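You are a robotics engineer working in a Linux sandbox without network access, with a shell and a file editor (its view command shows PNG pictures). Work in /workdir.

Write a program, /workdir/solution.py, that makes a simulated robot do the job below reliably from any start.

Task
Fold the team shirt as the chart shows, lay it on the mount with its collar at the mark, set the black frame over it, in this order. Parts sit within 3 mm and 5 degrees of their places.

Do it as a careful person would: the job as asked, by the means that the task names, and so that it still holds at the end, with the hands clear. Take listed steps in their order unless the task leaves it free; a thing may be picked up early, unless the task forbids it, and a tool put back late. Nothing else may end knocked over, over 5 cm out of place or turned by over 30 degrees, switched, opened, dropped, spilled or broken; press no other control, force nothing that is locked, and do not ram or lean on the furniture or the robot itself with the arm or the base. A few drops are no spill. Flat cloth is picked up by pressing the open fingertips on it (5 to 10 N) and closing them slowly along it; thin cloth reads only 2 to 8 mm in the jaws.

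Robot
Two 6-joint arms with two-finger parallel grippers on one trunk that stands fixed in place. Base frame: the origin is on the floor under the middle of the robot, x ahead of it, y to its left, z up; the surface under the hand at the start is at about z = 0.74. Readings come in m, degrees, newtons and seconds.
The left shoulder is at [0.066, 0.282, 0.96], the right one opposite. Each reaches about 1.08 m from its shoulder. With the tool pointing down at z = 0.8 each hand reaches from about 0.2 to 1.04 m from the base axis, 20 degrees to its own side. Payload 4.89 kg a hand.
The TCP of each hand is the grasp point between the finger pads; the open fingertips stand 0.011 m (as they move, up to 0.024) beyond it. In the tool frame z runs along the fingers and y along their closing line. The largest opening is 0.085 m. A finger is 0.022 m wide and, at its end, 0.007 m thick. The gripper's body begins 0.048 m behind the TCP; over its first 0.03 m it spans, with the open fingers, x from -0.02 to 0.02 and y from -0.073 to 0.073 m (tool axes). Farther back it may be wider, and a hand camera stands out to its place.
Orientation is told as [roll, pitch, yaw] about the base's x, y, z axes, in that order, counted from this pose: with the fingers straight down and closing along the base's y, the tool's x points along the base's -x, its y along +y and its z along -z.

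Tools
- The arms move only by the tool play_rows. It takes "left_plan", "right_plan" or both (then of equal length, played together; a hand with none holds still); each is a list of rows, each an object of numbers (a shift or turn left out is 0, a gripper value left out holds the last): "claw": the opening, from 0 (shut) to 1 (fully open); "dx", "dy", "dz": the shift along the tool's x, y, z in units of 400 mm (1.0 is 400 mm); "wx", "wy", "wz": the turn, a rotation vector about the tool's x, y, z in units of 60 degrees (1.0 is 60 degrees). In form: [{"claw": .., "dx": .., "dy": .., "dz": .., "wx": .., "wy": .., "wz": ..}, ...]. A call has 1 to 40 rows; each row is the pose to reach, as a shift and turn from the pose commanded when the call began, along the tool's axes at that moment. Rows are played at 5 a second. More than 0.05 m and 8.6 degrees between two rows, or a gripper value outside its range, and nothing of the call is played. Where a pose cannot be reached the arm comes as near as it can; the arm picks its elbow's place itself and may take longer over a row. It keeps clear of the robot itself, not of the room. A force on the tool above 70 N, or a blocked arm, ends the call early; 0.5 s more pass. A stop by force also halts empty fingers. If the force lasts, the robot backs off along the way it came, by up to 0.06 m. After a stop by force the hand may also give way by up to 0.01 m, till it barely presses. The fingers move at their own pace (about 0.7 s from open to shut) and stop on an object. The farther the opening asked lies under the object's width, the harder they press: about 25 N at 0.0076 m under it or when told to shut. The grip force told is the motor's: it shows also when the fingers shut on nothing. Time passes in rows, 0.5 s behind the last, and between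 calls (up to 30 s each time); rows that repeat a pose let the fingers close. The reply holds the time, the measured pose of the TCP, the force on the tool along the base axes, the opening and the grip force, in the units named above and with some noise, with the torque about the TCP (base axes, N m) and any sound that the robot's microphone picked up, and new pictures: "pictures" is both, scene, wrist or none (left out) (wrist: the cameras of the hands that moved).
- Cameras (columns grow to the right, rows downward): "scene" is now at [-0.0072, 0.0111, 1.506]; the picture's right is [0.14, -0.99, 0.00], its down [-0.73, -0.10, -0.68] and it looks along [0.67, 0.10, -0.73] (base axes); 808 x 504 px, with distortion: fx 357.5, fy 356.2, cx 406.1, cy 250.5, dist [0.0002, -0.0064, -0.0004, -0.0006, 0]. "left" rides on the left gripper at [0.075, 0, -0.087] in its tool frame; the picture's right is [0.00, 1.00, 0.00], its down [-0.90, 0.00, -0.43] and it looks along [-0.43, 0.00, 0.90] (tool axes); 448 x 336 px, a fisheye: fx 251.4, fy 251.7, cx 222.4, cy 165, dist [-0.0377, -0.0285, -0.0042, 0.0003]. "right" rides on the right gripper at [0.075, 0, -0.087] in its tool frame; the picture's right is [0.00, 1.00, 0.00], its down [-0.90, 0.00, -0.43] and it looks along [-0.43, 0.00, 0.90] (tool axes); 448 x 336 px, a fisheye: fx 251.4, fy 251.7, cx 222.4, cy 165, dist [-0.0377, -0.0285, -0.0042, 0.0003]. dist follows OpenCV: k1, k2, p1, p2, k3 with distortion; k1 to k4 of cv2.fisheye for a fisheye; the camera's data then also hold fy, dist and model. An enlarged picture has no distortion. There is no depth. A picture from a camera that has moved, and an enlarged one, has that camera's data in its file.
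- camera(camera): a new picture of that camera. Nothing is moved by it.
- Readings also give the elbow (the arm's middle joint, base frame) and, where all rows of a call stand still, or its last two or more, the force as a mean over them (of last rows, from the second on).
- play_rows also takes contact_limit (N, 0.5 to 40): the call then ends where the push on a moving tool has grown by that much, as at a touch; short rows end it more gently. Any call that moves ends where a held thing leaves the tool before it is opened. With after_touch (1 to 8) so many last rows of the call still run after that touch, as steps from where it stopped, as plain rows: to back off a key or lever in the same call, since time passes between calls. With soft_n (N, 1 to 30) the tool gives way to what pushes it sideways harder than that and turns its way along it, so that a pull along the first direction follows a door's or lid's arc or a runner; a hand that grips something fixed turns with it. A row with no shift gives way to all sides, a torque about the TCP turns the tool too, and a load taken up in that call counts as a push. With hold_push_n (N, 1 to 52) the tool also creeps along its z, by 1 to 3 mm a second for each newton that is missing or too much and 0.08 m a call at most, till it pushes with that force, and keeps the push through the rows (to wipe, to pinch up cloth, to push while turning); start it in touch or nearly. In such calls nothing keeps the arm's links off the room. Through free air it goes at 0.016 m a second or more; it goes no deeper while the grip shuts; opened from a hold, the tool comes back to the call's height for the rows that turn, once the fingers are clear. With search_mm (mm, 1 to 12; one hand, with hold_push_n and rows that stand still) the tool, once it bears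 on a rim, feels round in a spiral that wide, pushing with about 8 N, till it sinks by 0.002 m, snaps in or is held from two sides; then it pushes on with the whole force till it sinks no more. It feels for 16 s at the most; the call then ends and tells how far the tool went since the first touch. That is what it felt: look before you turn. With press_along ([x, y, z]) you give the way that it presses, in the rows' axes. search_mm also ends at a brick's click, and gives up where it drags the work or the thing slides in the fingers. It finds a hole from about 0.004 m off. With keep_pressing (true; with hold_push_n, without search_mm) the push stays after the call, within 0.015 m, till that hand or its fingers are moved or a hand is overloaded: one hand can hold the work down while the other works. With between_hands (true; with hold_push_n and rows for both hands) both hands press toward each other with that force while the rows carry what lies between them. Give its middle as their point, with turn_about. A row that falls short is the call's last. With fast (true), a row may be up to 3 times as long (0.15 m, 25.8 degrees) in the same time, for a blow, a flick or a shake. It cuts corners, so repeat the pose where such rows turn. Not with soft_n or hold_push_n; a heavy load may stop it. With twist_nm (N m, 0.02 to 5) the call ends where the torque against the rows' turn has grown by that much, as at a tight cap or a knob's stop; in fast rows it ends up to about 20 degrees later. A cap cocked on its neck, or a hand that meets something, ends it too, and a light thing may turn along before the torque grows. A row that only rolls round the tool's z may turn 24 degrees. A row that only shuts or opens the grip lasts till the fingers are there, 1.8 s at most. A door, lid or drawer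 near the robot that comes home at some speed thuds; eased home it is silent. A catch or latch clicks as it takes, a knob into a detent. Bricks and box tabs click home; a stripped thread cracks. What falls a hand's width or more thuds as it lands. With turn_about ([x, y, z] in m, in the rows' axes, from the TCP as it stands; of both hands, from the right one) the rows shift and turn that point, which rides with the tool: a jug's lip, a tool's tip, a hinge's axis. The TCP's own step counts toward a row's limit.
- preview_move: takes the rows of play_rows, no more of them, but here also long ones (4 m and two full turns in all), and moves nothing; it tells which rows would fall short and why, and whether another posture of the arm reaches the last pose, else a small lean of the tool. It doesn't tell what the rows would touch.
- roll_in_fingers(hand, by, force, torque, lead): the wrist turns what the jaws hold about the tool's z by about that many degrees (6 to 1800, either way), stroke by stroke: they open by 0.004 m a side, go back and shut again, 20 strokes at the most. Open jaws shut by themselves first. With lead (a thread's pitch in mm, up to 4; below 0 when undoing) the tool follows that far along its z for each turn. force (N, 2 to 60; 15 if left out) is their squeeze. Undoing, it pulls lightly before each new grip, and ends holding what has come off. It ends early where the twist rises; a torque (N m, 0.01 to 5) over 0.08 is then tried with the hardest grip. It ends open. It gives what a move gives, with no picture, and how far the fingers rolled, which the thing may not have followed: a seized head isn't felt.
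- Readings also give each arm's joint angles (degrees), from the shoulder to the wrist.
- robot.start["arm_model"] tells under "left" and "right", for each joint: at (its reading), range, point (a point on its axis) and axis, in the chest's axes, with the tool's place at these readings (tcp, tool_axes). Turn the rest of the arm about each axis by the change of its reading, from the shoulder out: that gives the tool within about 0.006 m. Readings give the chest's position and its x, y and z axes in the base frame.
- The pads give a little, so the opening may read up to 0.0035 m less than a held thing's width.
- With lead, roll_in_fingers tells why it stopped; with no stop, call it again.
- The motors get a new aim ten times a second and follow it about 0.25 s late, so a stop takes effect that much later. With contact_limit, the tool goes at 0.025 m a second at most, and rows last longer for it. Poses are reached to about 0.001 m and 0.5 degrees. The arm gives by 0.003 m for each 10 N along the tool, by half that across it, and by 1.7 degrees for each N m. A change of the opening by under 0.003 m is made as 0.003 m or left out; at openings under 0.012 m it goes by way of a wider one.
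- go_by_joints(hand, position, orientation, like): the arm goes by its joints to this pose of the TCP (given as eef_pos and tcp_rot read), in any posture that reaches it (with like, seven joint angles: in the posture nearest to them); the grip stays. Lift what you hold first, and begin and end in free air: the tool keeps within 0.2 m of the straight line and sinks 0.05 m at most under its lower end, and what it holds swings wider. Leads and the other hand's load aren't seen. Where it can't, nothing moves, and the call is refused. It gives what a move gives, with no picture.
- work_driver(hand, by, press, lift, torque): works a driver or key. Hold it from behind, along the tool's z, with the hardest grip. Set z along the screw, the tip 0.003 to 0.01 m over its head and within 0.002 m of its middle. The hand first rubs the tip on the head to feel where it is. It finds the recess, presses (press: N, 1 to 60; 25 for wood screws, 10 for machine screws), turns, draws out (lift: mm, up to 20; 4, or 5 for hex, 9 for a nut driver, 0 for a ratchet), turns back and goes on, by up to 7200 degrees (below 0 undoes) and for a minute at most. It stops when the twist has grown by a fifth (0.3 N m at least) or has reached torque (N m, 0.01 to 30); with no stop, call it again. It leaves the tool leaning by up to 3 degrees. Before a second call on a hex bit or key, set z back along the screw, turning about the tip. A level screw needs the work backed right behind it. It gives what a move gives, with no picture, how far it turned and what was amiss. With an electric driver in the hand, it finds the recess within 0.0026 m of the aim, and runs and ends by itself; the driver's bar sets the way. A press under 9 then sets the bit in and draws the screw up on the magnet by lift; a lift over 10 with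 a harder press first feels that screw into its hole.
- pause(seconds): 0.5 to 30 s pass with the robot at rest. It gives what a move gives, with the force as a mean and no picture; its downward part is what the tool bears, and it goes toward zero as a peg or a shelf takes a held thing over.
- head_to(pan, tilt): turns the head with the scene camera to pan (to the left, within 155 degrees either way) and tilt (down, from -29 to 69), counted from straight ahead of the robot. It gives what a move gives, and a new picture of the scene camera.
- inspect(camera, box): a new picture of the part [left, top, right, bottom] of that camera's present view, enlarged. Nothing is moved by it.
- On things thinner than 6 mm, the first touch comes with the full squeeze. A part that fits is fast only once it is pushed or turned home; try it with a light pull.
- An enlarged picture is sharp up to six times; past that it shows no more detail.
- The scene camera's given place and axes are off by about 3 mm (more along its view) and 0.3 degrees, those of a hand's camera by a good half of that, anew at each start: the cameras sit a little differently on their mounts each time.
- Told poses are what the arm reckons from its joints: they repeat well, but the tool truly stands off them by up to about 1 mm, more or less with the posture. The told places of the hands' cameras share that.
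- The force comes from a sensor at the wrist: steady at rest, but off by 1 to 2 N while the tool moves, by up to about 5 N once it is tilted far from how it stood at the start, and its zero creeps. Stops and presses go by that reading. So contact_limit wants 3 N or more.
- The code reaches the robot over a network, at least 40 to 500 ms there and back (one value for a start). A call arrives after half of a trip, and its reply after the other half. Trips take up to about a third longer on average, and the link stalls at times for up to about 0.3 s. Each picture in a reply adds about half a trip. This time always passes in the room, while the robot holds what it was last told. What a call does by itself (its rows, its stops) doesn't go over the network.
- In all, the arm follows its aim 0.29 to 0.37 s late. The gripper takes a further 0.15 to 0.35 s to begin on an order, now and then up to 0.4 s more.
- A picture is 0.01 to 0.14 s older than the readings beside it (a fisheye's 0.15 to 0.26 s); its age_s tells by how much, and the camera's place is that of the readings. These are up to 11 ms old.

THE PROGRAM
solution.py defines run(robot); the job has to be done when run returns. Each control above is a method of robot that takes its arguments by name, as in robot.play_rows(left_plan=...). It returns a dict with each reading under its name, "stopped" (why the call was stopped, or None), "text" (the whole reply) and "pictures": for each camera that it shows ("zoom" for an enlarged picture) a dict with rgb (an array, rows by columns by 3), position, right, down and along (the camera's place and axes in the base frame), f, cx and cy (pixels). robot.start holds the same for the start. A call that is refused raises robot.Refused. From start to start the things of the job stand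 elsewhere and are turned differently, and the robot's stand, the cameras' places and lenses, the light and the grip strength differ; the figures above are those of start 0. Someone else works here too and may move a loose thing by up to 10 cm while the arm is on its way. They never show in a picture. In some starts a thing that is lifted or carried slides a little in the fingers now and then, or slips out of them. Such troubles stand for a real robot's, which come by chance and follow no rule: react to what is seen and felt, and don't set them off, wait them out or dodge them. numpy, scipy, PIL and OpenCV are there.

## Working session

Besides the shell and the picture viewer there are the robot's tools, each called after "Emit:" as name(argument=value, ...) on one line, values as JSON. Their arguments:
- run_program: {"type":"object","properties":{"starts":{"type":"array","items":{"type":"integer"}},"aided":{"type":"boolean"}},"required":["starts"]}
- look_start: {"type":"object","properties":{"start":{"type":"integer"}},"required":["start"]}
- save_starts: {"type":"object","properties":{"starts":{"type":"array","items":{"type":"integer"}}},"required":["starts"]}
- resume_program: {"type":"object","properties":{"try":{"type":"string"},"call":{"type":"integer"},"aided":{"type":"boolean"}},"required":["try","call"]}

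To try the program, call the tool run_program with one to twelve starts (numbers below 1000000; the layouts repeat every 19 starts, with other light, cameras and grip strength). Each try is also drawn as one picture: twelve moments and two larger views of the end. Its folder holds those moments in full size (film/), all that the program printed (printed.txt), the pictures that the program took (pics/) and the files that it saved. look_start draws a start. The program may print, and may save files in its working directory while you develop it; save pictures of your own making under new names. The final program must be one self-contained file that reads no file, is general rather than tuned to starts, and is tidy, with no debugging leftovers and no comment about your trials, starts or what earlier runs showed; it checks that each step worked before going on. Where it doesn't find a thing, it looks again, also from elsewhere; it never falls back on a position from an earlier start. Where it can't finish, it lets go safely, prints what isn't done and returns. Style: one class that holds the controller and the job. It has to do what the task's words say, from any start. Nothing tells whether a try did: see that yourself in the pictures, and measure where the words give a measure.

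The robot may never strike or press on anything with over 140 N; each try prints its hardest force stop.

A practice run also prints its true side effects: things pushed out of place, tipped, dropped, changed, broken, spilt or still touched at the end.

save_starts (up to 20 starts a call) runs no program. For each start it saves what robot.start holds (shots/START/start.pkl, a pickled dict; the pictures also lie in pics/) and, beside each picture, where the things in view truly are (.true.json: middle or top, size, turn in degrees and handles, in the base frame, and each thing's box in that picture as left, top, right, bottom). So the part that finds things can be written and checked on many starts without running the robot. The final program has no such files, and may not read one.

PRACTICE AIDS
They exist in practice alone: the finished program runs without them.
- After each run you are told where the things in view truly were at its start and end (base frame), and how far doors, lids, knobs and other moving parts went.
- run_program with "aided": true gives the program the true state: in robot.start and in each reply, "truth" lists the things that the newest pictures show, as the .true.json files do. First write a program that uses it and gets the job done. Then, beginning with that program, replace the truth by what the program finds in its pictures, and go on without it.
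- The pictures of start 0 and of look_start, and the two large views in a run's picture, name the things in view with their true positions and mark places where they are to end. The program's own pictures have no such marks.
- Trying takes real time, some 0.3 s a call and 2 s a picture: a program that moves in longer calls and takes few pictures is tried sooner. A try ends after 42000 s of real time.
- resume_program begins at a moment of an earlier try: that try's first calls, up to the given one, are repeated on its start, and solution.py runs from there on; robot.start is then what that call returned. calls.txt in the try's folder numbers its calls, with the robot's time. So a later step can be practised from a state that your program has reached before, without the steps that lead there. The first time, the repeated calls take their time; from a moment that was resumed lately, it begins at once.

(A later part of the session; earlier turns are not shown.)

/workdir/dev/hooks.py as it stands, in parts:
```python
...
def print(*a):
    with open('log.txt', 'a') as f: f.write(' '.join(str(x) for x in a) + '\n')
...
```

Emit:
run_program(starts=[1102,1104,1106,1108,1112,1115,1118,1119,1120,1113,1114,1117])

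```text
start 1102: the program ran to its end; ended at 718 s after 252 calls; force stops 0; side effects: none; picture: runs/031_start1102/film.png
truly, at the start (base frame, m): red team shirt middle [0.732, 0.012, 0.742], its own corners (two of the hem, then the upper outer ends) [[0.499, 0.178, 0.742], [0.5, -0.155, 0.742], [0.847, -0.24, 0.743], [0.845, 0.265, 0.743]], the middle of its top edge [0.934, 0.013, 0.742], 100% lying open; black box frame middle [0.742, 0.494, 0.78], turned -162.0 degrees; shirt mount middle [0.656, -0.415, 0.748], turned -93.0 degrees
truly, at the end (base frame, m): red team shirt middle [0.643, -0.414, 0.768], its own corners (two of the hem, then the upper outer ends) [[0.742, -0.393, 0.766], [0.737, -0.451, 0.766], [0.669, -0.358, 0.764], [0.654, -0.446, 0.772]], the middle of its top edge [0.749, -0.428, 0.759], 27% lying open; black box frame middle [0.655, -0.414, 0.788], turned -93.0 degrees; shirt mount middle [0.654, -0.413, 0.748], turned -93.0 degrees
truly, parts that move: white mailer left inner wall turns from 90 (shut) to 0 (open) degrees: -0 at the start, -0 to -0 on the way, -0 at the end; white mailer left wall top turns from 90 (shut) to 0 (open) degrees: -0 at the start, -0 to -0 on the way, -0 at the end; white mailer left outer wall turns from 90 (shut) to 0 (open) degrees: 0 at the start, 0 to 0 on the way, 0 at the end; white mailer left back ear turns from 90 (shut) to 0 (open) degrees: 0 at the start, 0 to 0 on the way, 0 at the end; white mailer left lid wing turns from 90 (shut) to 0 (open) degrees: 0 at the start, 0 to 0 on the way, 0 at the end; white mailer left front ear turns from 90 (shut) to 0 (open) degrees: 0 at the start, 0 to 0 on the way, 0 at the end
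The folded shirt measures 221 by 183 mm, within the chart's leeway.

start 1104: the program ran to its end; ended at 663 s after 261 calls; force stops 0; side effects: none; picture: runs/031_start1104/film.png
truly, at the start (base frame, m): red team shirt middle [0.766, -0.05, 0.742], its own corners (two of the hem, then the upper outer ends) [[0.526, 0.104, 0.742], [0.544, -0.229, 0.742], [0.895, -0.296, 0.743], [0.867, 0.208, 0.743]], the middle of its top edge [0.969, -0.039, 0.742], 100% lying open; black box frame middle [0.699, 0.374, 0.78], turned 94.0 degrees; shirt mount middle [0.713, -0.481, 0.748], turned -90.0 degrees; shirt chart middle [1.04, -0.422, 0.873], turned -90.0 degrees
truly, at the end (base frame, m): red team shirt middle [0.696, -0.477, 0.768], its own corners (two of the hem, then the upper outer ends) [[0.782, -0.451, 0.768], [0.802, -0.503, 0.767], [0.72, -0.401, 0.769], [0.711, -0.509, 0.769]], the middle of its top edge [0.81, -0.486, 0.759], 27% lying open; black box frame middle [0.71, -0.478, 0.788], turned 90.0 degrees; shirt mount middle [0.709, -0.477, 0.748], turned -90.0 degrees
truly, parts that move: white mailer left inner wall turns from 90 (shut) to 0 (open) degrees: -0 at the start, -0 to -0 on the way, -0 at the end; white mailer left wall top turns from 90 (shut) to 0 (open) degrees: -0 at the start, -0 to -0 on the way, -0 at the end; white mailer left outer wall turns from 90 (shut) to 0 (open) degrees: 0 at the start, 0 to 0 on the way, 0 at the end; white mailer left back ear turns from 90 (shut) to 0 (open) degrees: 0 at the start, 0 to 0 on the way, 0 at the end; white mailer left lid wing turns from 90 (shut) to 0 (open) degrees: 0 at the start, 0 to 0 on the way, 0 at the end
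The folded shirt measures 224 by 177 mm, within the chart's leeway.

start 1106: the program ran to its end; ended at 644 s after 240 calls; force stops 0; side effects: none; picture: runs/031_start1106/film.png
truly, at the start (base frame, m): red team shirt middle [0.753, 0.114, 0.742], its own corners (two of the hem, then the upper outer ends) [[0.497, 0.239, 0.742], [0.553, -0.089, 0.742], [0.909, -0.116, 0.743], [0.824, 0.382, 0.743]], the middle of its top edge [0.953, 0.148, 0.742], 100% lying open; black box frame middle [0.629, 0.537, 0.78], turned -80.0 degrees; shirt mount middle [0.749, -0.32, 0.748], turned -83.0 degrees
truly, at the end (base frame, m): red team shirt middle [0.737, -0.321, 0.768], its own corners (two of the hem, then the upper outer ends) [[0.832, -0.292, 0.765], [0.844, -0.341, 0.768], [0.753, -0.254, 0.766], [0.759, -0.355, 0.77]], the middle of its top edge [0.845, -0.307, 0.761], 25% lying open; black box frame middle [0.748, -0.32, 0.788], turned -83.0 degrees
truly, parts that move: white mailer left inner wall turns from 90 (shut) to 0 (open) degrees: -0 at the start, -0 to -0 on the way, -0 at the end; white mailer left wall top turns from 90 (shut) to 0 (open) degrees: -0 at the start, -0 to -0 on the way, -0 at the end; white mailer left outer wall turns from 90 (shut) to 0 (open) degrees: 0 at the start, 0 to 0 on the way, 0 at the end; white mailer left back ear turns from 90 (shut) to 0 (open) degrees: 0 at the start, 0 to 0 on the way, 0 at the end; white mailer left front ear turns from 90 (shut) to 0 (open) degrees: 0 at the start, 0 to 0 on the way, 0 at the end; white mailer left lid wing turns from 90 (shut) to 0 (open) degrees: 0 at the start, 0 to 0 on the way, 0 at the end
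The folded shirt measures 220 by 183 mm, within the chart's leeway.

start 1108: the program ran to its end; ended at 662 s after 254 calls; force stops 0; side effects: none; picture: runs/031_start1108/film.png
truly, at the start (base frame, m): red team shirt middle [0.722, 0.048, 0.742], its own corners (two of the hem, then the upper outer ends) [[0.475, 0.191, 0.742], [0.507, -0.14, 0.742], [0.86, -0.193, 0.743], [0.812, 0.31, 0.743]], the middle of its top edge [0.924, 0.067, 0.742], 100% lying open; black box frame middle [0.717, 0.512, 0.78], turned 3.0 degrees; shirt mount middle [0.686, -0.385, 0.748], turned -88.0 degrees
truly, at the end (base frame, m): red team shirt middle [0.677, -0.383, 0.768], its own corners (two of the hem, then the upper outer ends) [[0.771, -0.352, 0.767], [0.768, -0.41, 0.767], [0.701, -0.321, 0.765], [0.699, -0.42, 0.771]], the middle of its top edge [0.784, -0.374, 0.758], 26% lying open; black box frame middle [0.686, -0.382, 0.788], turned 93.0 degrees
truly, parts that move: white mailer left inner wall turns from 90 (shut) to 0 (open) degrees: -0 at the start, -0 to -0 on the way, -0 at the end; white mailer left wall top turns from 90 (shut) to 0 (open) degrees: -0 at the start, -0 to -0 on the way, -0 at the end; white mailer left outer wall turns from 90 (shut) to 0 (open) degrees: 0 at the start, 0 to 0 on the way, 0 at the end; white mailer left back ear turns from 90 (shut) to 0 (open) degrees: 0 at the start, 0 to 0 on the way, 0 at the end; white mailer left lid wing turns from 90 (shut) to 0 (open) degrees: 0 at the start, 0 to 0 on the way, 0 at the end; white mailer left front ear turns from 90 (shut) to 0 (open) degrees: 0 at the start, 0 to 0 on the way, 0 at the end
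The folded shirt measures 218 by 181 mm, within the chart's leeway.

start 1112: the program ran to its end; ended at 735 s after 251 calls; force stops 0; side effects: none; picture: runs/031_start1112/film.png
truly, at the start (base frame, m): red team shirt middle [0.701, 0.08, 0.742], its own corners (two of the hem, then the upper outer ends) [[0.45, 0.216, 0.742], [0.491, -0.114, 0.742], [0.845, -0.157, 0.743], [0.783, 0.344, 0.743]], the middle of its top edge [0.902, 0.104, 0.742], 100% lying open; black box frame middle [0.649, 0.493, 0.78], turned -89.0 degrees; shirt mount middle [0.726, -0.349, 0.748], turned -83.0 degrees
truly, at the end (base frame, m): red team shirt middle [0.715, -0.348, 0.768], its own corners (two of the hem, then the upper outer ends) [[0.805, -0.321, 0.766], [0.82, -0.355, 0.769], [0.722, -0.276, 0.765], [0.727, -0.371, 0.772]], the middle of its top edge [0.819, -0.338, 0.764], 25% lying open; black box frame middle [0.724, -0.349, 0.788], turned -83.0 degrees
truly, parts that move: white mailer left inner wall turns from 90 (shut) to 0 (open) degrees: -0 at the start, -0 to -0 on the way, -0 at the end; white mailer left wall top turns from 90 (shut) to 0 (open) degrees: -0 at the start, -0 to -0 on the way, -0 at the end; white mailer left outer wall turns from 90 (shut) to 0 (open) degrees: 0 at the start, 0 to 0 on the way, 0 at the end; white mailer left back ear turns from 90 (shut) to 0 (open) degrees: 0 at the start, 0 to 0 on the way, 0 at the end; white mailer left front ear turns from 90 (shut) to 0 (open) degrees: 0 at the start, 0 to 0 on the way, 0 at the end; white mailer left lid wing turns from 90 (shut) to 0 (open) degrees: 0 at the start, 0 to 0 on the way, 0 at the end
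The folded shirt measures 216 by 177 mm, within the chart's leeway.

start 1115: the program ran to its end; ended at 630 s after 241 calls; force stops 0; side effects: none; picture: runs/031_start1115/film.png
truly, at the start (base frame, m): red team shirt middle [0.692, -0.099, 0.742], its own corners (two of the hem, then the upper outer ends) [[0.446, 0.047, 0.742], [0.475, -0.285, 0.742], [0.828, -0.341, 0.743], [0.784, 0.162, 0.743]], the middle of its top edge [0.894, -0.082, 0.742], 100% lying open; black box frame middle [0.656, 0.374, 0.78], turned 154.0 degrees; shirt mount middle [0.652, -0.531, 0.748], turned -88.0 degrees
truly, at the end (base frame, m): red team shirt middle [0.642, -0.527, 0.768], its own corners (two of the hem, then the upper outer ends) [[0.74, -0.492, 0.767], [0.734, -0.572, 0.765], [0.663, -0.468, 0.765], [0.662, -0.562, 0.769]], the middle of its top edge [0.755, -0.519, 0.758], 27% lying open; black box frame middle [0.653, -0.53, 0.788], turned -88.0 degrees; shirt mount middle [0.653, -0.529, 0.748], turned -88.0 degrees; brass clip middle [0.647, 0.699, 0.763], turned -88.0 degrees
truly, parts that move: white mailer left inner wall turns from 90 (shut) to 0 (open) degrees: -0 at the start, -0 to -0 on the way, -0 at the end; white mailer left lid wing turns from 90 (shut) to 0 (open) degrees: 0 at the start, 0 to 0 on the way, 0 at the end; white mailer left wall top turns from 90 (shut) to 0 (open) degrees: -0 at the start, -0 to -0 on the way, -0 at the end; white mailer left front ear turns from 90 (shut) to 0 (open) degrees: 0 at the start, 0 to 0 on the way, 0 at the end; white mailer left outer wall turns from 90 (shut) to 0 (open) degrees: 0 at the start, 0 to 0 on the way, 0 at the end
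The folded shirt measures 225 by 193 mm, within the chart's leeway.

start 1118: the program ran to its end; ended at 658 s after 251 calls; force stops 0; side effects: none; picture: runs/031_start1118/film.png
truly, at the start (base frame, m): red team shirt middle [0.746, -0.004, 0.742], its own corners (two of the hem, then the upper outer ends) [[0.512, 0.158, 0.742], [0.518, -0.175, 0.742], [0.866, -0.255, 0.743], [0.856, 0.25, 0.743]], the middle of its top edge [0.949, -0.001, 0.742], 100% lying open; black box frame middle [0.723, 0.458, 0.78], turned 29.0 degrees; shirt mount middle [0.678, -0.433, 0.748], turned -92.0 degrees
truly, at the end (base frame, m): red team shirt middle [0.667, -0.426, 0.768], its own corners (two of the hem, then the upper outer ends) [[0.771, -0.393, 0.767], [0.768, -0.46, 0.766], [0.687, -0.357, 0.765], [0.676, -0.46, 0.776]], the middle of its top edge [0.772, -0.422, 0.764], 25% lying open; black box frame middle [0.677, -0.432, 0.788], turned 88.0 degrees; shirt mount middle [0.676, -0.431, 0.748], turned -92.0 degrees
truly, parts that move: white mailer left inner wall turns from 90 (shut) to 0 (open) degrees: -0 at the start, -0 to -0 on the way, -0 at the end; white mailer left wall top turns from 90 (shut) to 0 (open) degrees: -0 at the start, -0 to -0 on the way, -0 at the end; white mailer left outer wall turns from 90 (shut) to 0 (open) degrees: 0 at the start, 0 to 0 on the way, 0 at the end; white mailer left back ear turns from 90 (shut) to 0 (open) degrees: 0 at the start, 0 to 0 on the way, 0 at the end; white mailer left front ear turns from 90 (shut) to 0 (open) degrees: 0 at the start, 0 to 0 on the way, 0 at the end; white mailer left lid wing turns from 90 (shut) to 0 (open) degrees: 0 at the start, 0 to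 0 on the way, 0 at the end
The folded shirt measures 218 by 184 mm, within the chart's leeway.

start 1119: the program ran to its end; ended at 684 s after 253 calls; force stops 0; side effects: none; picture: runs/031_start1119/film.png
truly, at the start (base frame, m): red team shirt middle [0.718, -0.051, 0.742], its own corners (two of the hem, then the upper outer ends) [[0.496, 0.128, 0.742], [0.478, -0.204, 0.742], [0.818, -0.309, 0.743], [0.846, 0.195, 0.743]], the middle of its top edge [0.92, -0.062, 0.742], 100% lying open; black box frame middle [0.773, 0.47, 0.78], turned 101.0 degrees; shirt mount middle [0.655, -0.44, 0.748], turned -96.0 degrees
truly, at the end (base frame, m): red team shirt middle [0.644, -0.437, 0.768], its own corners (two of the hem, then the upper outer ends) [[0.75, -0.428, 0.77], [0.738, -0.472, 0.77], [0.675, -0.386, 0.764], [0.645, -0.485, 0.769]], the middle of its top edge [0.75, -0.442, 0.768], 25% lying open; black box frame middle [0.652, -0.439, 0.788], turned 84.0 degrees; shirt mount middle [0.652, -0.438, 0.748], turned -96.0 degrees
truly, parts that move: white mailer left inner wall turns from 90 (shut) to 0 (open) degrees: -0 at the start, -0 to -0 on the way, -0 at the end; white mailer left wall top turns from 90 (shut) to 0 (open) degrees: -0 at the start, -0 to -0 on the way, -0 at the end; white mailer left outer wall turns from 90 (shut) to 0 (open) degrees: 0 at the start, 0 to 0 on the way, 0 at the end; white mailer left back ear turns from 90 (shut) to 0 (open) degrees: 0 at the start, 0 to 0 on the way, 0 at the end; white mailer left front ear turns from 90 (shut) to 0 (open) degrees: 0 at the start, 0 to 0 on the way, 0 at the end; white mailer left lid wing turns from 90 (shut) to 0 (open) degrees: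 0 at the start, 0 to 0 on the way, 0 at the end
The folded shirt measures 216 by 179 mm, within the chart's leeway.

start 1120: the program ran to its end; ended at 676 s after 251 calls; force stops 0; side effects: none; picture: runs/031_start1120/film.png
truly, at the start (base frame, m): red team shirt middle [0.748, -0.091, 0.742], its own corners (two of the hem, then the upper outer ends) [[0.512, 0.07, 0.742], [0.52, -0.262, 0.742], [0.868, -0.341, 0.743], [0.857, 0.164, 0.743]], the middle of its top edge [0.95, -0.087, 0.742], 100% lying open; black box frame middle [0.662, 0.394, 0.78], turned -14.0 degrees; shirt mount middle [0.741, -0.499, 0.748], turned -88.0 degrees
truly, at the end (base frame, m): red team shirt middle [0.727, -0.498, 0.768], its own corners (two of the hem, then the upper outer ends) [[0.823, -0.464, 0.768], [0.828, -0.522, 0.767], [0.752, -0.429, 0.767], [0.743, -0.534, 0.775]], the middle of its top edge [0.832, -0.489, 0.761], 25% lying open; black box frame middle [0.739, -0.498, 0.788], turned 92.0 degrees
truly, parts that move: white mailer left inner wall turns from 90 (shut) to 0 (open) degrees: -0 at the start, -0 to -0 on the way, -0 at the end; white mailer left wall top turns from 90 (shut) to 0 (open) degrees: -0 at the start, -0 to -0 on the way, -0 at the end; white mailer left outer wall turns from 90 (shut) to 0 (open) degrees: 0 at the start, 0 to 0 on the way, 0 at the end; white mailer left lid wing turns from 90 (shut) to 0 (open) degrees: 0 at the start, 0 to 0 on the way, 0 at the end; white mailer left front ear turns from 90 (shut) to 0 (open) degrees: 0 at the start, 0 to 0 on the way, 0 at the end
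The folded shirt measures 219 by 181 mm, within the chart's leeway.

start 1113: the program ran to its end; ended at 847 s after 311 calls; force stops 0; side effects: none; picture: runs/031_start1113/film.png
truly, at the start (base frame, m): red team shirt middle [0.834, -0.197, 0.742], its own corners (two of the hem, then the upper outer ends) [[0.61, -0.02, 0.742], [0.595, -0.352, 0.742], [0.937, -0.454, 0.743], [0.96, 0.05, 0.743]], the middle of its top edge [1.037, -0.206, 0.742], 100% lying open; black box frame middle [0.825, 0.265, 0.78], turned 164.0 degrees; shirt mount middle [0.738, -0.62, 0.748], turned -96.0 degrees
truly, at the end (base frame, m): red team shirt middle [0.721, -0.617, 0.767], its own corners (two of the hem, then the upper outer ends) [[0.819, -0.597, 0.765], [0.822, -0.667, 0.767], [0.749, -0.567, 0.765], [0.725, -0.644, 0.766]], the middle of its top edge [0.829, -0.634, 0.764], 27% lying open; black box frame middle [0.734, -0.618, 0.788], turned -96.0 degrees
truly, parts that move: white mailer left inner wall turns from 90 (shut) to 0 (open) degrees: -0 at the start, -0 to -0 on the way, -0 at the end
The folded shirt measures 217 by 192 mm, within the chart's leeway.

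start 1114: the program ran to its end; ended at 672 s after 260 calls; force stops 0; side effects: none; picture: runs/031_start1114/film.png
truly, at the start (base frame, m): red team shirt middle [0.823, -0.032, 0.742], its own corners (two of the hem, then the upper outer ends) [[0.573, 0.108, 0.742], [0.611, -0.223, 0.742], [0.965, -0.269, 0.743], [0.908, 0.232, 0.743]], the middle of its top edge [1.024, -0.009, 0.742], 100% lying open; black box frame middle [0.821, 0.475, 0.78], turned -50.0 degrees
truly, at the end (base frame, m): red team shirt middle [0.789, -0.425, 0.767], its own corners (two of the hem, then the upper outer ends) [[0.88, -0.381, 0.771], [0.888, -0.45, 0.766], [0.809, -0.357, 0.765], [0.806, -0.459, 0.769]], the middle of its top edge [0.902, -0.42, 0.762], 27% lying open; black box frame middle [0.805, -0.427, 0.788], turned 93.0 degrees
truly, parts that move: white mailer left inner wall turns from 90 (shut) to 0 (open) degrees: -0 at the start, -0 to -0 on the way, -0 at the end; white mailer left wall top turns from 90 (shut) to 0 (open) degrees: -0 at the start, -0 to -0 on the way, -0 at the end; white mailer left outer wall turns from 90 (shut) to 0 (open) degrees: 0 at the start, 0 to 0 on the way, 0 at the end; white mailer left back ear turns from 90 (shut) to 0 (open) degrees: 0 at the start, 0 to 0 on the way, 0 at the end; white mailer left front ear turns from 90 (shut) to 0 (open) degrees: 0 at the start, 0 to 0 on the way, 0 at the end; white mailer left lid wing turns from 90 (shut) to 0 (open) degrees: 0 at the start, 0 to 0 on the way, 0 at the end
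The folded shirt measures 230 by 188 mm, within the chart's leeway.

start 1117: the program ran to its end; ended at 770 s after 266 calls; force stops 0; side effects: none; picture: runs/031_start1117/film.png
truly, at the start (base frame, m): red team shirt middle [0.83, 0.134, 0.742], its own corners (two of the hem, then the upper outer ends) [[0.573, 0.259, 0.742], [0.63, -0.069, 0.742], [0.986, -0.095, 0.743], [0.9, 0.402, 0.743]], the middle of its top edge [1.03, 0.168, 0.742], 100% lying open; black box frame middle [0.694, 0.605, 0.78], turned -160.0 degrees; shirt mount middle [0.826, -0.3, 0.748], turned -83.0 degrees
truly, at the end (base frame, m): red team shirt middle [0.815, -0.297, 0.768], its own corners (two of the hem, then the upper outer ends) [[0.91, -0.275, 0.77], [0.9, -0.309, 0.769], [0.839, -0.228, 0.766], [0.829, -0.325, 0.775]], the middle of its top edge [0.924, -0.281, 0.766], 25% lying open; black box frame middle [0.827, -0.297, 0.788], turned -83.0 degrees
truly, parts that move: white mailer left inner wall turns from 90 (shut) to 0 (open) degrees: -0 at the start, -0 to -0 on the way, -0 at the end; white mailer left wall top turns from 90 (shut) to 0 (open) degrees: -0 at the start, -0 to -0 on the way, -0 at the end; white mailer left outer wall turns from 90 (shut) to 0 (open) degrees: 0 at the start, 0 to 0 on the way, 0 at the end; white mailer left back ear turns from 90 (shut) to 0 (open) degrees: 0 at the start, 0 to 0 on the way, 0 at the end; white mailer left front ear turns from 90 (shut) to 0 (open) degrees: 0 at the start, 0 to 0 on the way, 0 at the end; white mailer left lid wing turns from 90 (shut) to 0 (open) degrees: 0 at the start, 0 to 0 on the way, 0 at the end
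The folded shirt measures 220 by 180 mm, within the chart's leeway.
```

```bash
cd /workdir; for d in runs/031_*; do k=dev/keep/$(basename $d); mkdir -p $k; cp -r $d/pics $d/calls.txt $d/printed.txt $d/film $k/ 2>/dev/null; done; for d in runs/031_*; do echo "== $d"; cut -c1-220 $d/printed.txt | head -30; done; OMP_NUM_THREADS=1 python3 dev/fin.py 31 6 laid,framed
```

```text
== runs/031_start1102
The folded shirt measures 221 by 183 mm, within the chart's leeway.
== runs/031_start1104
The folded shirt measures 224 by 177 mm, within the chart's leeway.
== runs/031_start1106
The folded shirt measures 220 by 183 mm, within the chart's leeway.
== runs/031_start1108
The folded shirt measures 218 by 181 mm, within the chart's leeway.
== runs/031_start1112
The folded shirt measures 216 by 177 mm, within the chart's leeway.
== runs/031_start1113
The folded shirt measures 217 by 192 mm, within the chart's leeway.
== runs/031_start1114
The folded shirt measures 230 by 188 mm, within the chart's leeway.
== runs/031_start1115
The folded shirt measures 225 by 193 mm, within the chart's leeway.
== runs/031_start1117
The folded shirt measures 220 by 180 mm, within the chart's leeway.
== runs/031_start1118
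The folded shirt measures 218 by 184 mm, within the chart's leeway.
== runs/031_start1119
The folded shirt measures 216 by 179 mm, within the chart's leeway.
== runs/031_start1120
The folded shirt measures 219 by 181 mm, within the chart's leeway.
```

View /tmp/m.png

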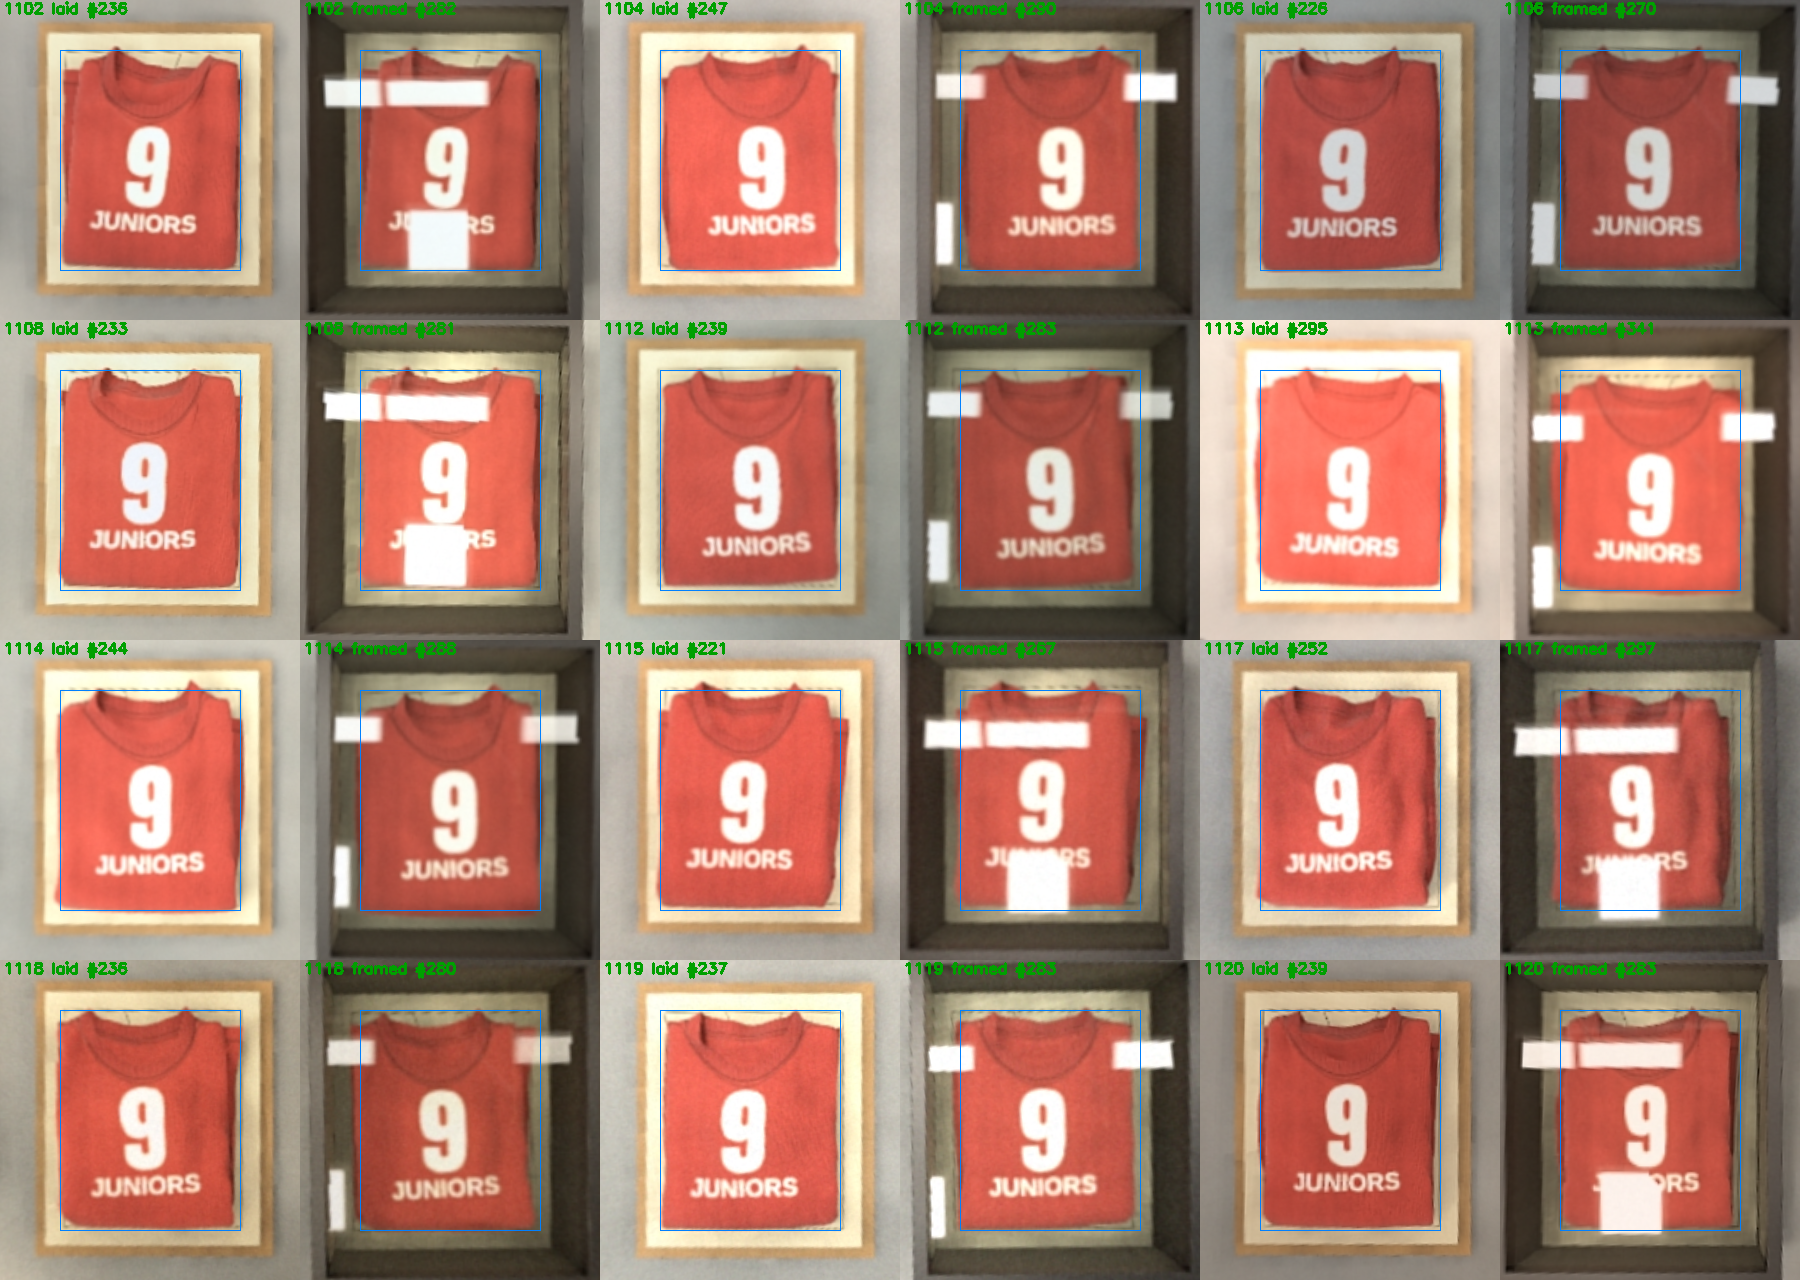

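```bash
cd /workdir && cat > /tmp/chk31.py <<'E'
import numpy as np
# start: (collar middle, frame end, frame heading, mount start, mount end or None)
D={1102:((.749,-.428),(.655,-.414),-93,(.656,-.415),(.654,-.413)),
1104:((.81,-.486),(.71,-.478),-90,(.713,-.481),(.709,-.477)),
1106:((.845,-.307),(.748,-.32),-83,(.749,-.32),None),
1108:((.784,-.374),(.686,-.382),-87,(.686,-.385),None),
1112:((.819,-.338),(.724,-.349),-83,(.726,-.349),None),
1115:((.755,-.519),(.653,-.53),-88,(.652,-.531),(.653,-.529)),
1118:((.772,-.422),(.677,-.432),-92,(.678,-.433),(.676,-.431)),
1119:((.75,-.442),(.652,-.439),-96,(.655,-.44),(.652,-.438)),
1120:((.832,-.489),(.739,-.498),-88,(.741,-.499),None),
1113:((.829,-.634),(.734,-.618),-96,(.738,-.62),None),
1114:((.902,-.42),(.805,-.427),-87,None,None),
1117:((.924,-.281),(.827,-.297),-83,(.826,-.3),None)}
for s,(c,f,h,m0,m1) in D.items():
    a=np.radians(h+90);u=np.array([np.cos(a),np.sin(a)]);v=np.array([-u[1],u[0]]);d=np.subtract(c,f)
    print(s,'collar along %.0f side %+.0f mm'%(1e3*d@u,1e3*d@v),'| frame-mount(end)', None if m1 is None else round(1e3*np.linalg.norm(np.subtract(f,m1)),1),'| frame-mount(start)',None if m0 is None else round(1e3*np.linalg.norm(np.subtract(f,m0)),1))
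E
python3 /tmp/chk31.py; head -5 runs/031_start1113/calls.txt | cut -c1-250; for d in runs/031_*; do echo "$d $(wc -l < $d/calls.txt) $(grep -i -c -E 'left the|slip|thud|refus|blocked' $d/calls.txt)"; done; grep -n "def " solution.py
```

```text
1102 collar along 95 side -9 mm | frame-mount(end) 1.4 | frame-mount(start) 1.4
1104 collar along 100 side -8 mm | frame-mount(end) 1.4 | frame-mount(start) 4.2
1106 collar along 98 side +1 mm | frame-mount(end) None | frame-mount(start) 1.0
1108 collar along 98 side +3 mm | frame-mount(end) None | frame-mount(start) 3.0
1112 collar along 96 side -1 mm | frame-mount(end) None | frame-mount(start) 2.0
1115 collar along 102 side +7 mm | frame-mount(end) 1.0 | frame-mount(start) 1.4
1118 collar along 95 side +13 mm | frame-mount(end) 1.4 | frame-mount(start) 1.4
1119 collar along 98 side +7 mm | frame-mount(end) 1.0 | frame-mount(start) 3.2
1120 collar along 93 side +6 mm | frame-mount(end) None | frame-mount(start) 2.2
1113 collar along 96 side -6 mm | frame-mount(end) None | frame-mount(start) 4.5
1114 collar along 97 side +2 mm | frame-mount(end) None | frame-mount(start) None
1117 collar along 98 side +4 mm | frame-mount(end) None | frame-mount(start) 3.2
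1 2.2 s play_rows
2 3.5 s head_to
3 4.0 s inspect
4 5.7 s play_rows
5 6.9 s head_to
runs/031_start1102 252 0
runs/031_start1104 261 0
runs/031_start1106 240 0
runs/031_start1108 254 0
runs/031_start1112 251 0
runs/031_start1113 311 0
runs/031_start1114 260 0
runs/031_start1115 241 0
runs/031_start1117 266 0
runs/031_start1118 251 0
runs/031_start1119 253 0
runs/031_start1120 251 0
78:def way(degrees):
82:def heading(vector):
86:def wrap(degrees, period=360.0):
90:def to_base(place, points):
95:def to_local(place, points):
100:def along_outline(corners, step=0.002):
111:def fit_outline(corners, points, place, keep=None):
128:def corners_of(box):
132:def fit_box(outline, near_heading):
143:def fit_line(x, y, tolerance):
160:def project(picture, points):
179:def top_view(picture, place, u_range, v_range, z, step=0.001):
186:def is_red(rgb):
193:def largest_blob(mask):
205:def cloth_outline(picture, z, step=0.0015):
212:def fit_shirt(outline, headings, last=None):
214:    def body(points):
221:def red_share(picture, place, u_range, z):
226:def shows_print(picture, place, neck, z):
231:def find_bench_edge(picture, near, z):
252:def shade_at(picture, points, channel):
261:def refine_bench_edge(picture, edge, z):
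272:def silhouette(picture, box, centres, turn, z, step):
281:def search_box(picture, outlines, centres, turns, z, gap):
294:def refine_box(picture, box, place, z):
314:def box_from_above(pictures, box, near, z):
320:def seen_outline(picture, near, z, radius=0.06):
333:def merged_outline(pictures, near, z):
342:def collar_shortfalls(pictures, packet, z):
350:def edge_spot(outline, near, outward, corner):
378:def axes_of(pose):
382:def pose_at(point, angles, first=None):
388:def hinged(yaw, tilt, pitch):
393:def tip_rise(opening):
398:def shifted(pose, shift):
402:def arm_state(hand, pose):
414:def arm_base(hand):
418:def unwound(hand, pose):
424:def can_follow(hand, poses):
435:def leaning(hand, points, yaws, least=0, tilts=0):
450:def holding(hand, points, yaws):
459:def within_reach(hand, pose):
466:def arch(start, end, height, count):
475:    def __init__(self, robot):
493:    def call(self, control, **arguments):
498:    def pose(self, hand):
501:    def width(self, hand):
504:    def row(self, hand, pose, opening):
511:    def move(self, paths, opening=None, step=0.045, **options):
528:    def travel(self, goals, opening=None):
540:    def grip(self, hands, openings, **options):
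544:    def park(self, yaws):
548:    def point(self, place, u, v, height=0.0):
553:    def views(self):
560:    def zoom(self, points):
566:    def look_at_cloth(self, height=0.003):
576:    def look_for(self, box):
587:    def overhead(self, spot, height):
597:    def locate(self, box, last=None):
608:    def survey(self, height):
615:    def pinch(self, edges, poses, height=0.002, opening=PINCH_OPENING, inset=PINCH_INSET):
642:    def press_and_shut(self, hands, opening):
654:    def holds(self, hands):
657:    def let_go(self, hands, sweep=0 * UP, opening=PINCH_OPENING):
663:    def set_down(self):
675:    def fold_course(self, hand, edge, crease, heights, camera, count=9, lean=0, tilt=0):
687:    def take(self, edges, courses, **options):
692:    def carry(self, paths, **options):
696:    def slide(self, spots, place, goal, height):
710:    def stroke(self, courses, presses, opening, step):
725:    def push_mount(self, goal):
736:    def clasp(self, poses):
747:    def unclasp(self, hands):
751:    def drag_frame(self, hand, frame, shifts, rest=0.0):
770:    def frame_courses(self, stations):
782:    def plan_carry(self, frame, goal, rest):
788:    def carry_frame(self, courses):
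804:    def frame_is_down(self, frame):
819:    def find_room(self):
842:    def find_shirt(self, turns):
850:    def hem_distance(self):
854:    def turn_face_down(self):
880:    def spread_sleeves(self):
885:        def course(hand, stations, opening):
906:    def fold_side(self, side, outline, crease):
938:    def fold_left_side(self):
942:    def fold_right_side(self):
952:    def plan_hem_fold(self, outline, strip, slants):
967:    def fold_hem(self):
986:    def lay_course(self, hand, mount, stations=LAY, leans=range(0, 21, 4)):
995:    def place_in_reach(self):
1005:    def draw_over_edge(self):
1024:    def bring_mount_in_reach(self):
1033:    def scoop_pose(self, hand, behind, height, opening):
1040:    def scoop(self):
1053:    def turn_onto_mount(self):
1069:    def square_on_field(self, most_shift=0.0025, most_turn=2):
1082:    def tidy_on_field(self):
1097:    def set_frame(self):
1113:    def put_mount_back(self):
1125:    def attempt(self, step, tries):
1139:    def work(self):
1165:def run(robot):
```

View /workdir/runs/031_start1113/film.png

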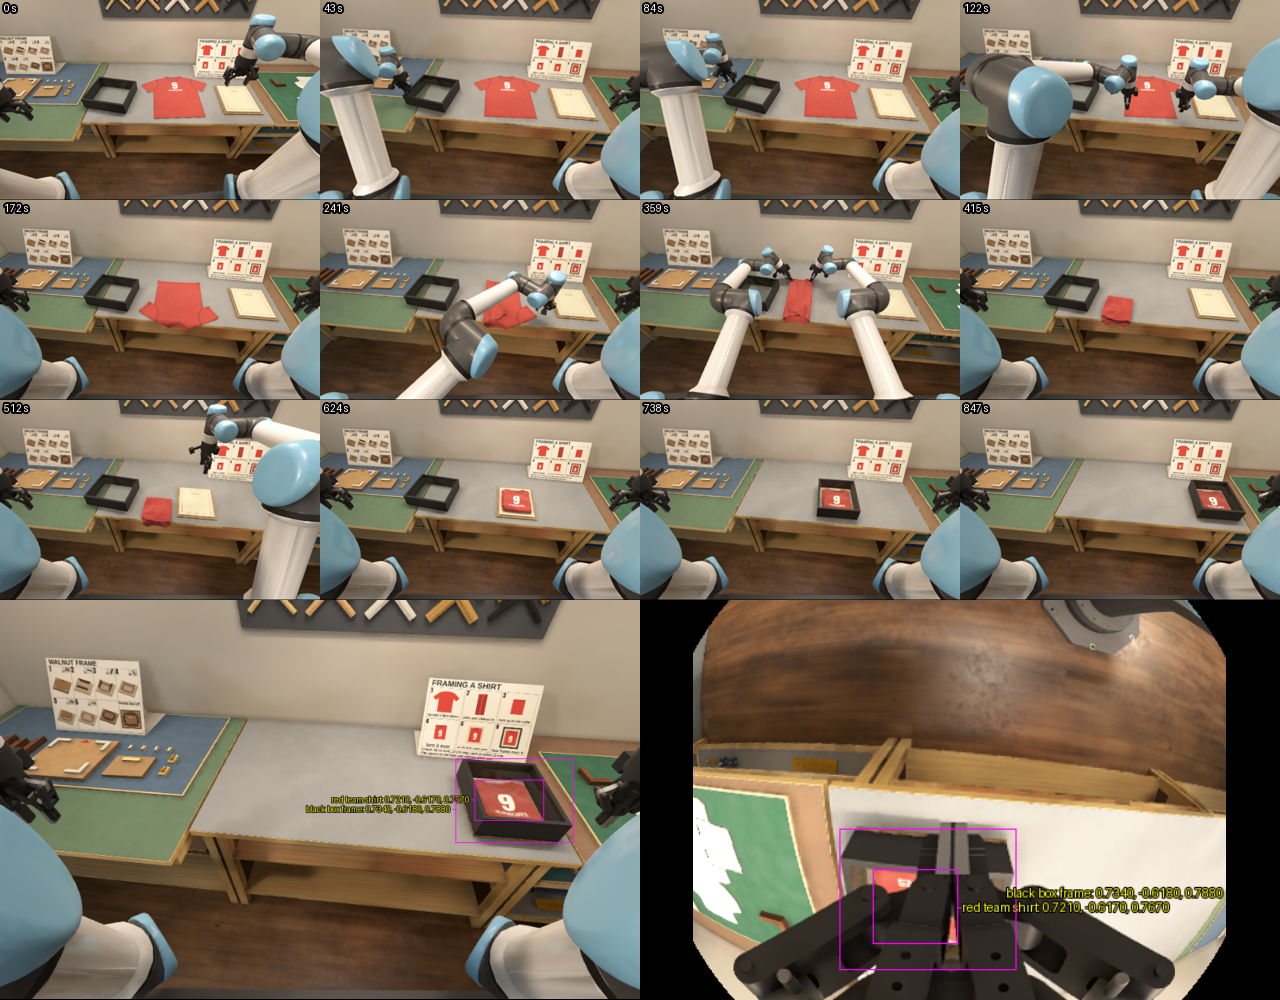

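```bash
cd /workdir; ls dev/*.png *.png 2>/dev/null | head -30; find . -iname '*chart*' | head; sed -n 1,76p solution.py
```

```text
"""Frames a team shirt: folds it by the chart, lays it on the mount, sets the box frame over it."""

from collections import Counter, namedtuple
from contextlib import suppress
from itertools import product

import cv2
import numpy as np
from scipy.ndimage import map_coordinates
from scipy.spatial import cKDTree
from scipy.spatial.transform import Rotation

HANDS = ("left", "right")
SIDE = {"left": 1, "right": -1}
UP = np.array([0.0, 0.0, 1.0])
TOOL_DOWN = np.diag([-1.0, 1.0, -1.0])
JAW = 0.085  # largest opening
TIP = 0.024  # shut fingertips beyond the TCP
HALF_FINGER = 0.011
FULL_STRETCH = 0.808  # the most that is asked of upper arm and forearm together
PITCHES = range(-32, 53, 4)  # a negative one lowers the hand's camera
FINGER_ROW = 196  # a hand camera's picture is free of the fingers above this row
PINCH_OPENING = 0.028
PINCH_INSET = 0.011  # from the cloth's edge to the middle of the jaws
FIRST_CREASE = 0.097  # from the shirt's middle; the pinch draws it some 7 mm farther in
SECOND_CREASE = 0.183  # from the first, and likewise
BEND = 0.005  # cloth that a crease takes up
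CLOTH_GIVE = 0.0015  # by which drawn cloth springs back
HEM_CREASE = 0.188  # from the hem; the pinch and the turning over both draw more cloth over the crease
HEM_MARGIN = 0.015  # from the strip's side to the middle of the jaws
END_GRIP = 0.069  # from the middle of the folded shirt to each hand
OVERHANG = (0.046, 0.053)  # least and most of the collar over the bench's edge; the hem ends about on that edge
DROOP = 0.45  # by this share overhanging cloth is longer than it looks from above
SCOOP_TILT = 42  # any more brings the wrists onto the robot's stand

# A lower fingertip's way up under the overhang: how far behind the bench's edge, how high, and the opening.
SCOOP = [(-0.055, -0.036, JAW), (-0.014, -0.036, JAW), (-0.026, -0.014, JAW), (-0.018, 0.006, 0.06),
         (-0.005, -0.003, 0.04), (-0.004, 0.0, 0.02)]
DEEPER = [(-0.006, 0.022, 0.0), (-0.021, 0.009, 0.04)] + SCOOP[-2:]  # draws the cloth out, and reaches in again
BOTH_HALVES = 0.005  # the least opening with both shoulder and hem in the jaws

# The open end's way over the mount, which trails the fold onto it: how far past its middle, and how high over it.
LAY = [(-0.21, 0.24), (-0.21, 0.24), (-0.21, 0.18), (-0.08, 0.15), (-0.01, 0.105), (0.035, 0.048), (0.052, 0.021),
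       (0.105, 0.012)]
# Likewise the way of the fingertips that stroke a shoulder out.
STROKE = [(0.02, 0.04), (0.02, 0.012), (0.085, 0.014), (0.135, 0.02), (0.135, 0.06)]

# Half of the flat shirt's outline: u runs from the hem to the collar, v across.
HALF_SHIRT = [(0.0, 0.1665), (0.264, 0.1675), (0.251, 0.205), (0.341, 0.260), (0.409, 0.146),
              (0.440, 0.066), (0.451, 0.055), (0.442, 0.042), (0.436, 0.015)]
SHIRT = np.array(HALF_SHIRT + [(u, -v) for u, v in reversed(HALF_SHIRT)])
HALF_BODY = 0.1665
NECK = 0.436
PRINT_TO_COLLAR = 0.075  # from the top of the chest's print to the ends of the flat collar
FOLDED = (0.22, 0.18)  # length and width by the chart
LEEWAY = 0.015  # that the chart gives to each

# A box: its size, the heights of its foot and top over the bench, the colour channel that shows
# it best, and whether it is brighter (1) or darker (-1) than what lies round it.
Box = namedtuple("Box", "name length width foot top channel shade")
BOARD = Box("mount", 0.264, 0.224, 0.008, 0.016, 2, 1)
FRAME = Box("frame", 0.292, 0.252, 0.0, 0.08, 0, -1)
WALL = 0.0125
RIMS = {BOARD: Box("mount's base", FRAME.length, FRAME.width, 0.0, BOARD.foot, 2, -1),
        FRAME: Box("frame's opening", FRAME.length - 2 * WALL, FRAME.width - 2 * WALL, FRAME.top, FRAME.top, 0, -1)}
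RESTS = {BOARD: [0.0], FRAME: [0.0, BOARD.foot]}  # the heights over the bench at which each may stand
ON_FIELD = BOARD.top + 0.012  # the height of the folded shirt's outline on the mount
GRIP_HEIGHT = 0.067  # of the fingertips on the frame's wall, just over its glass
CARRY_LIFT = 0.072

# A spot on the cloth's edge, the heading off the cloth there, and its place on that edge (see edge_spot).
Edge = namedtuple("Edge", "spot outward corner")


# ---------------------------------------------------------------- plane geometry
# A place is (x, y, heading in degrees) in the base frame.
```

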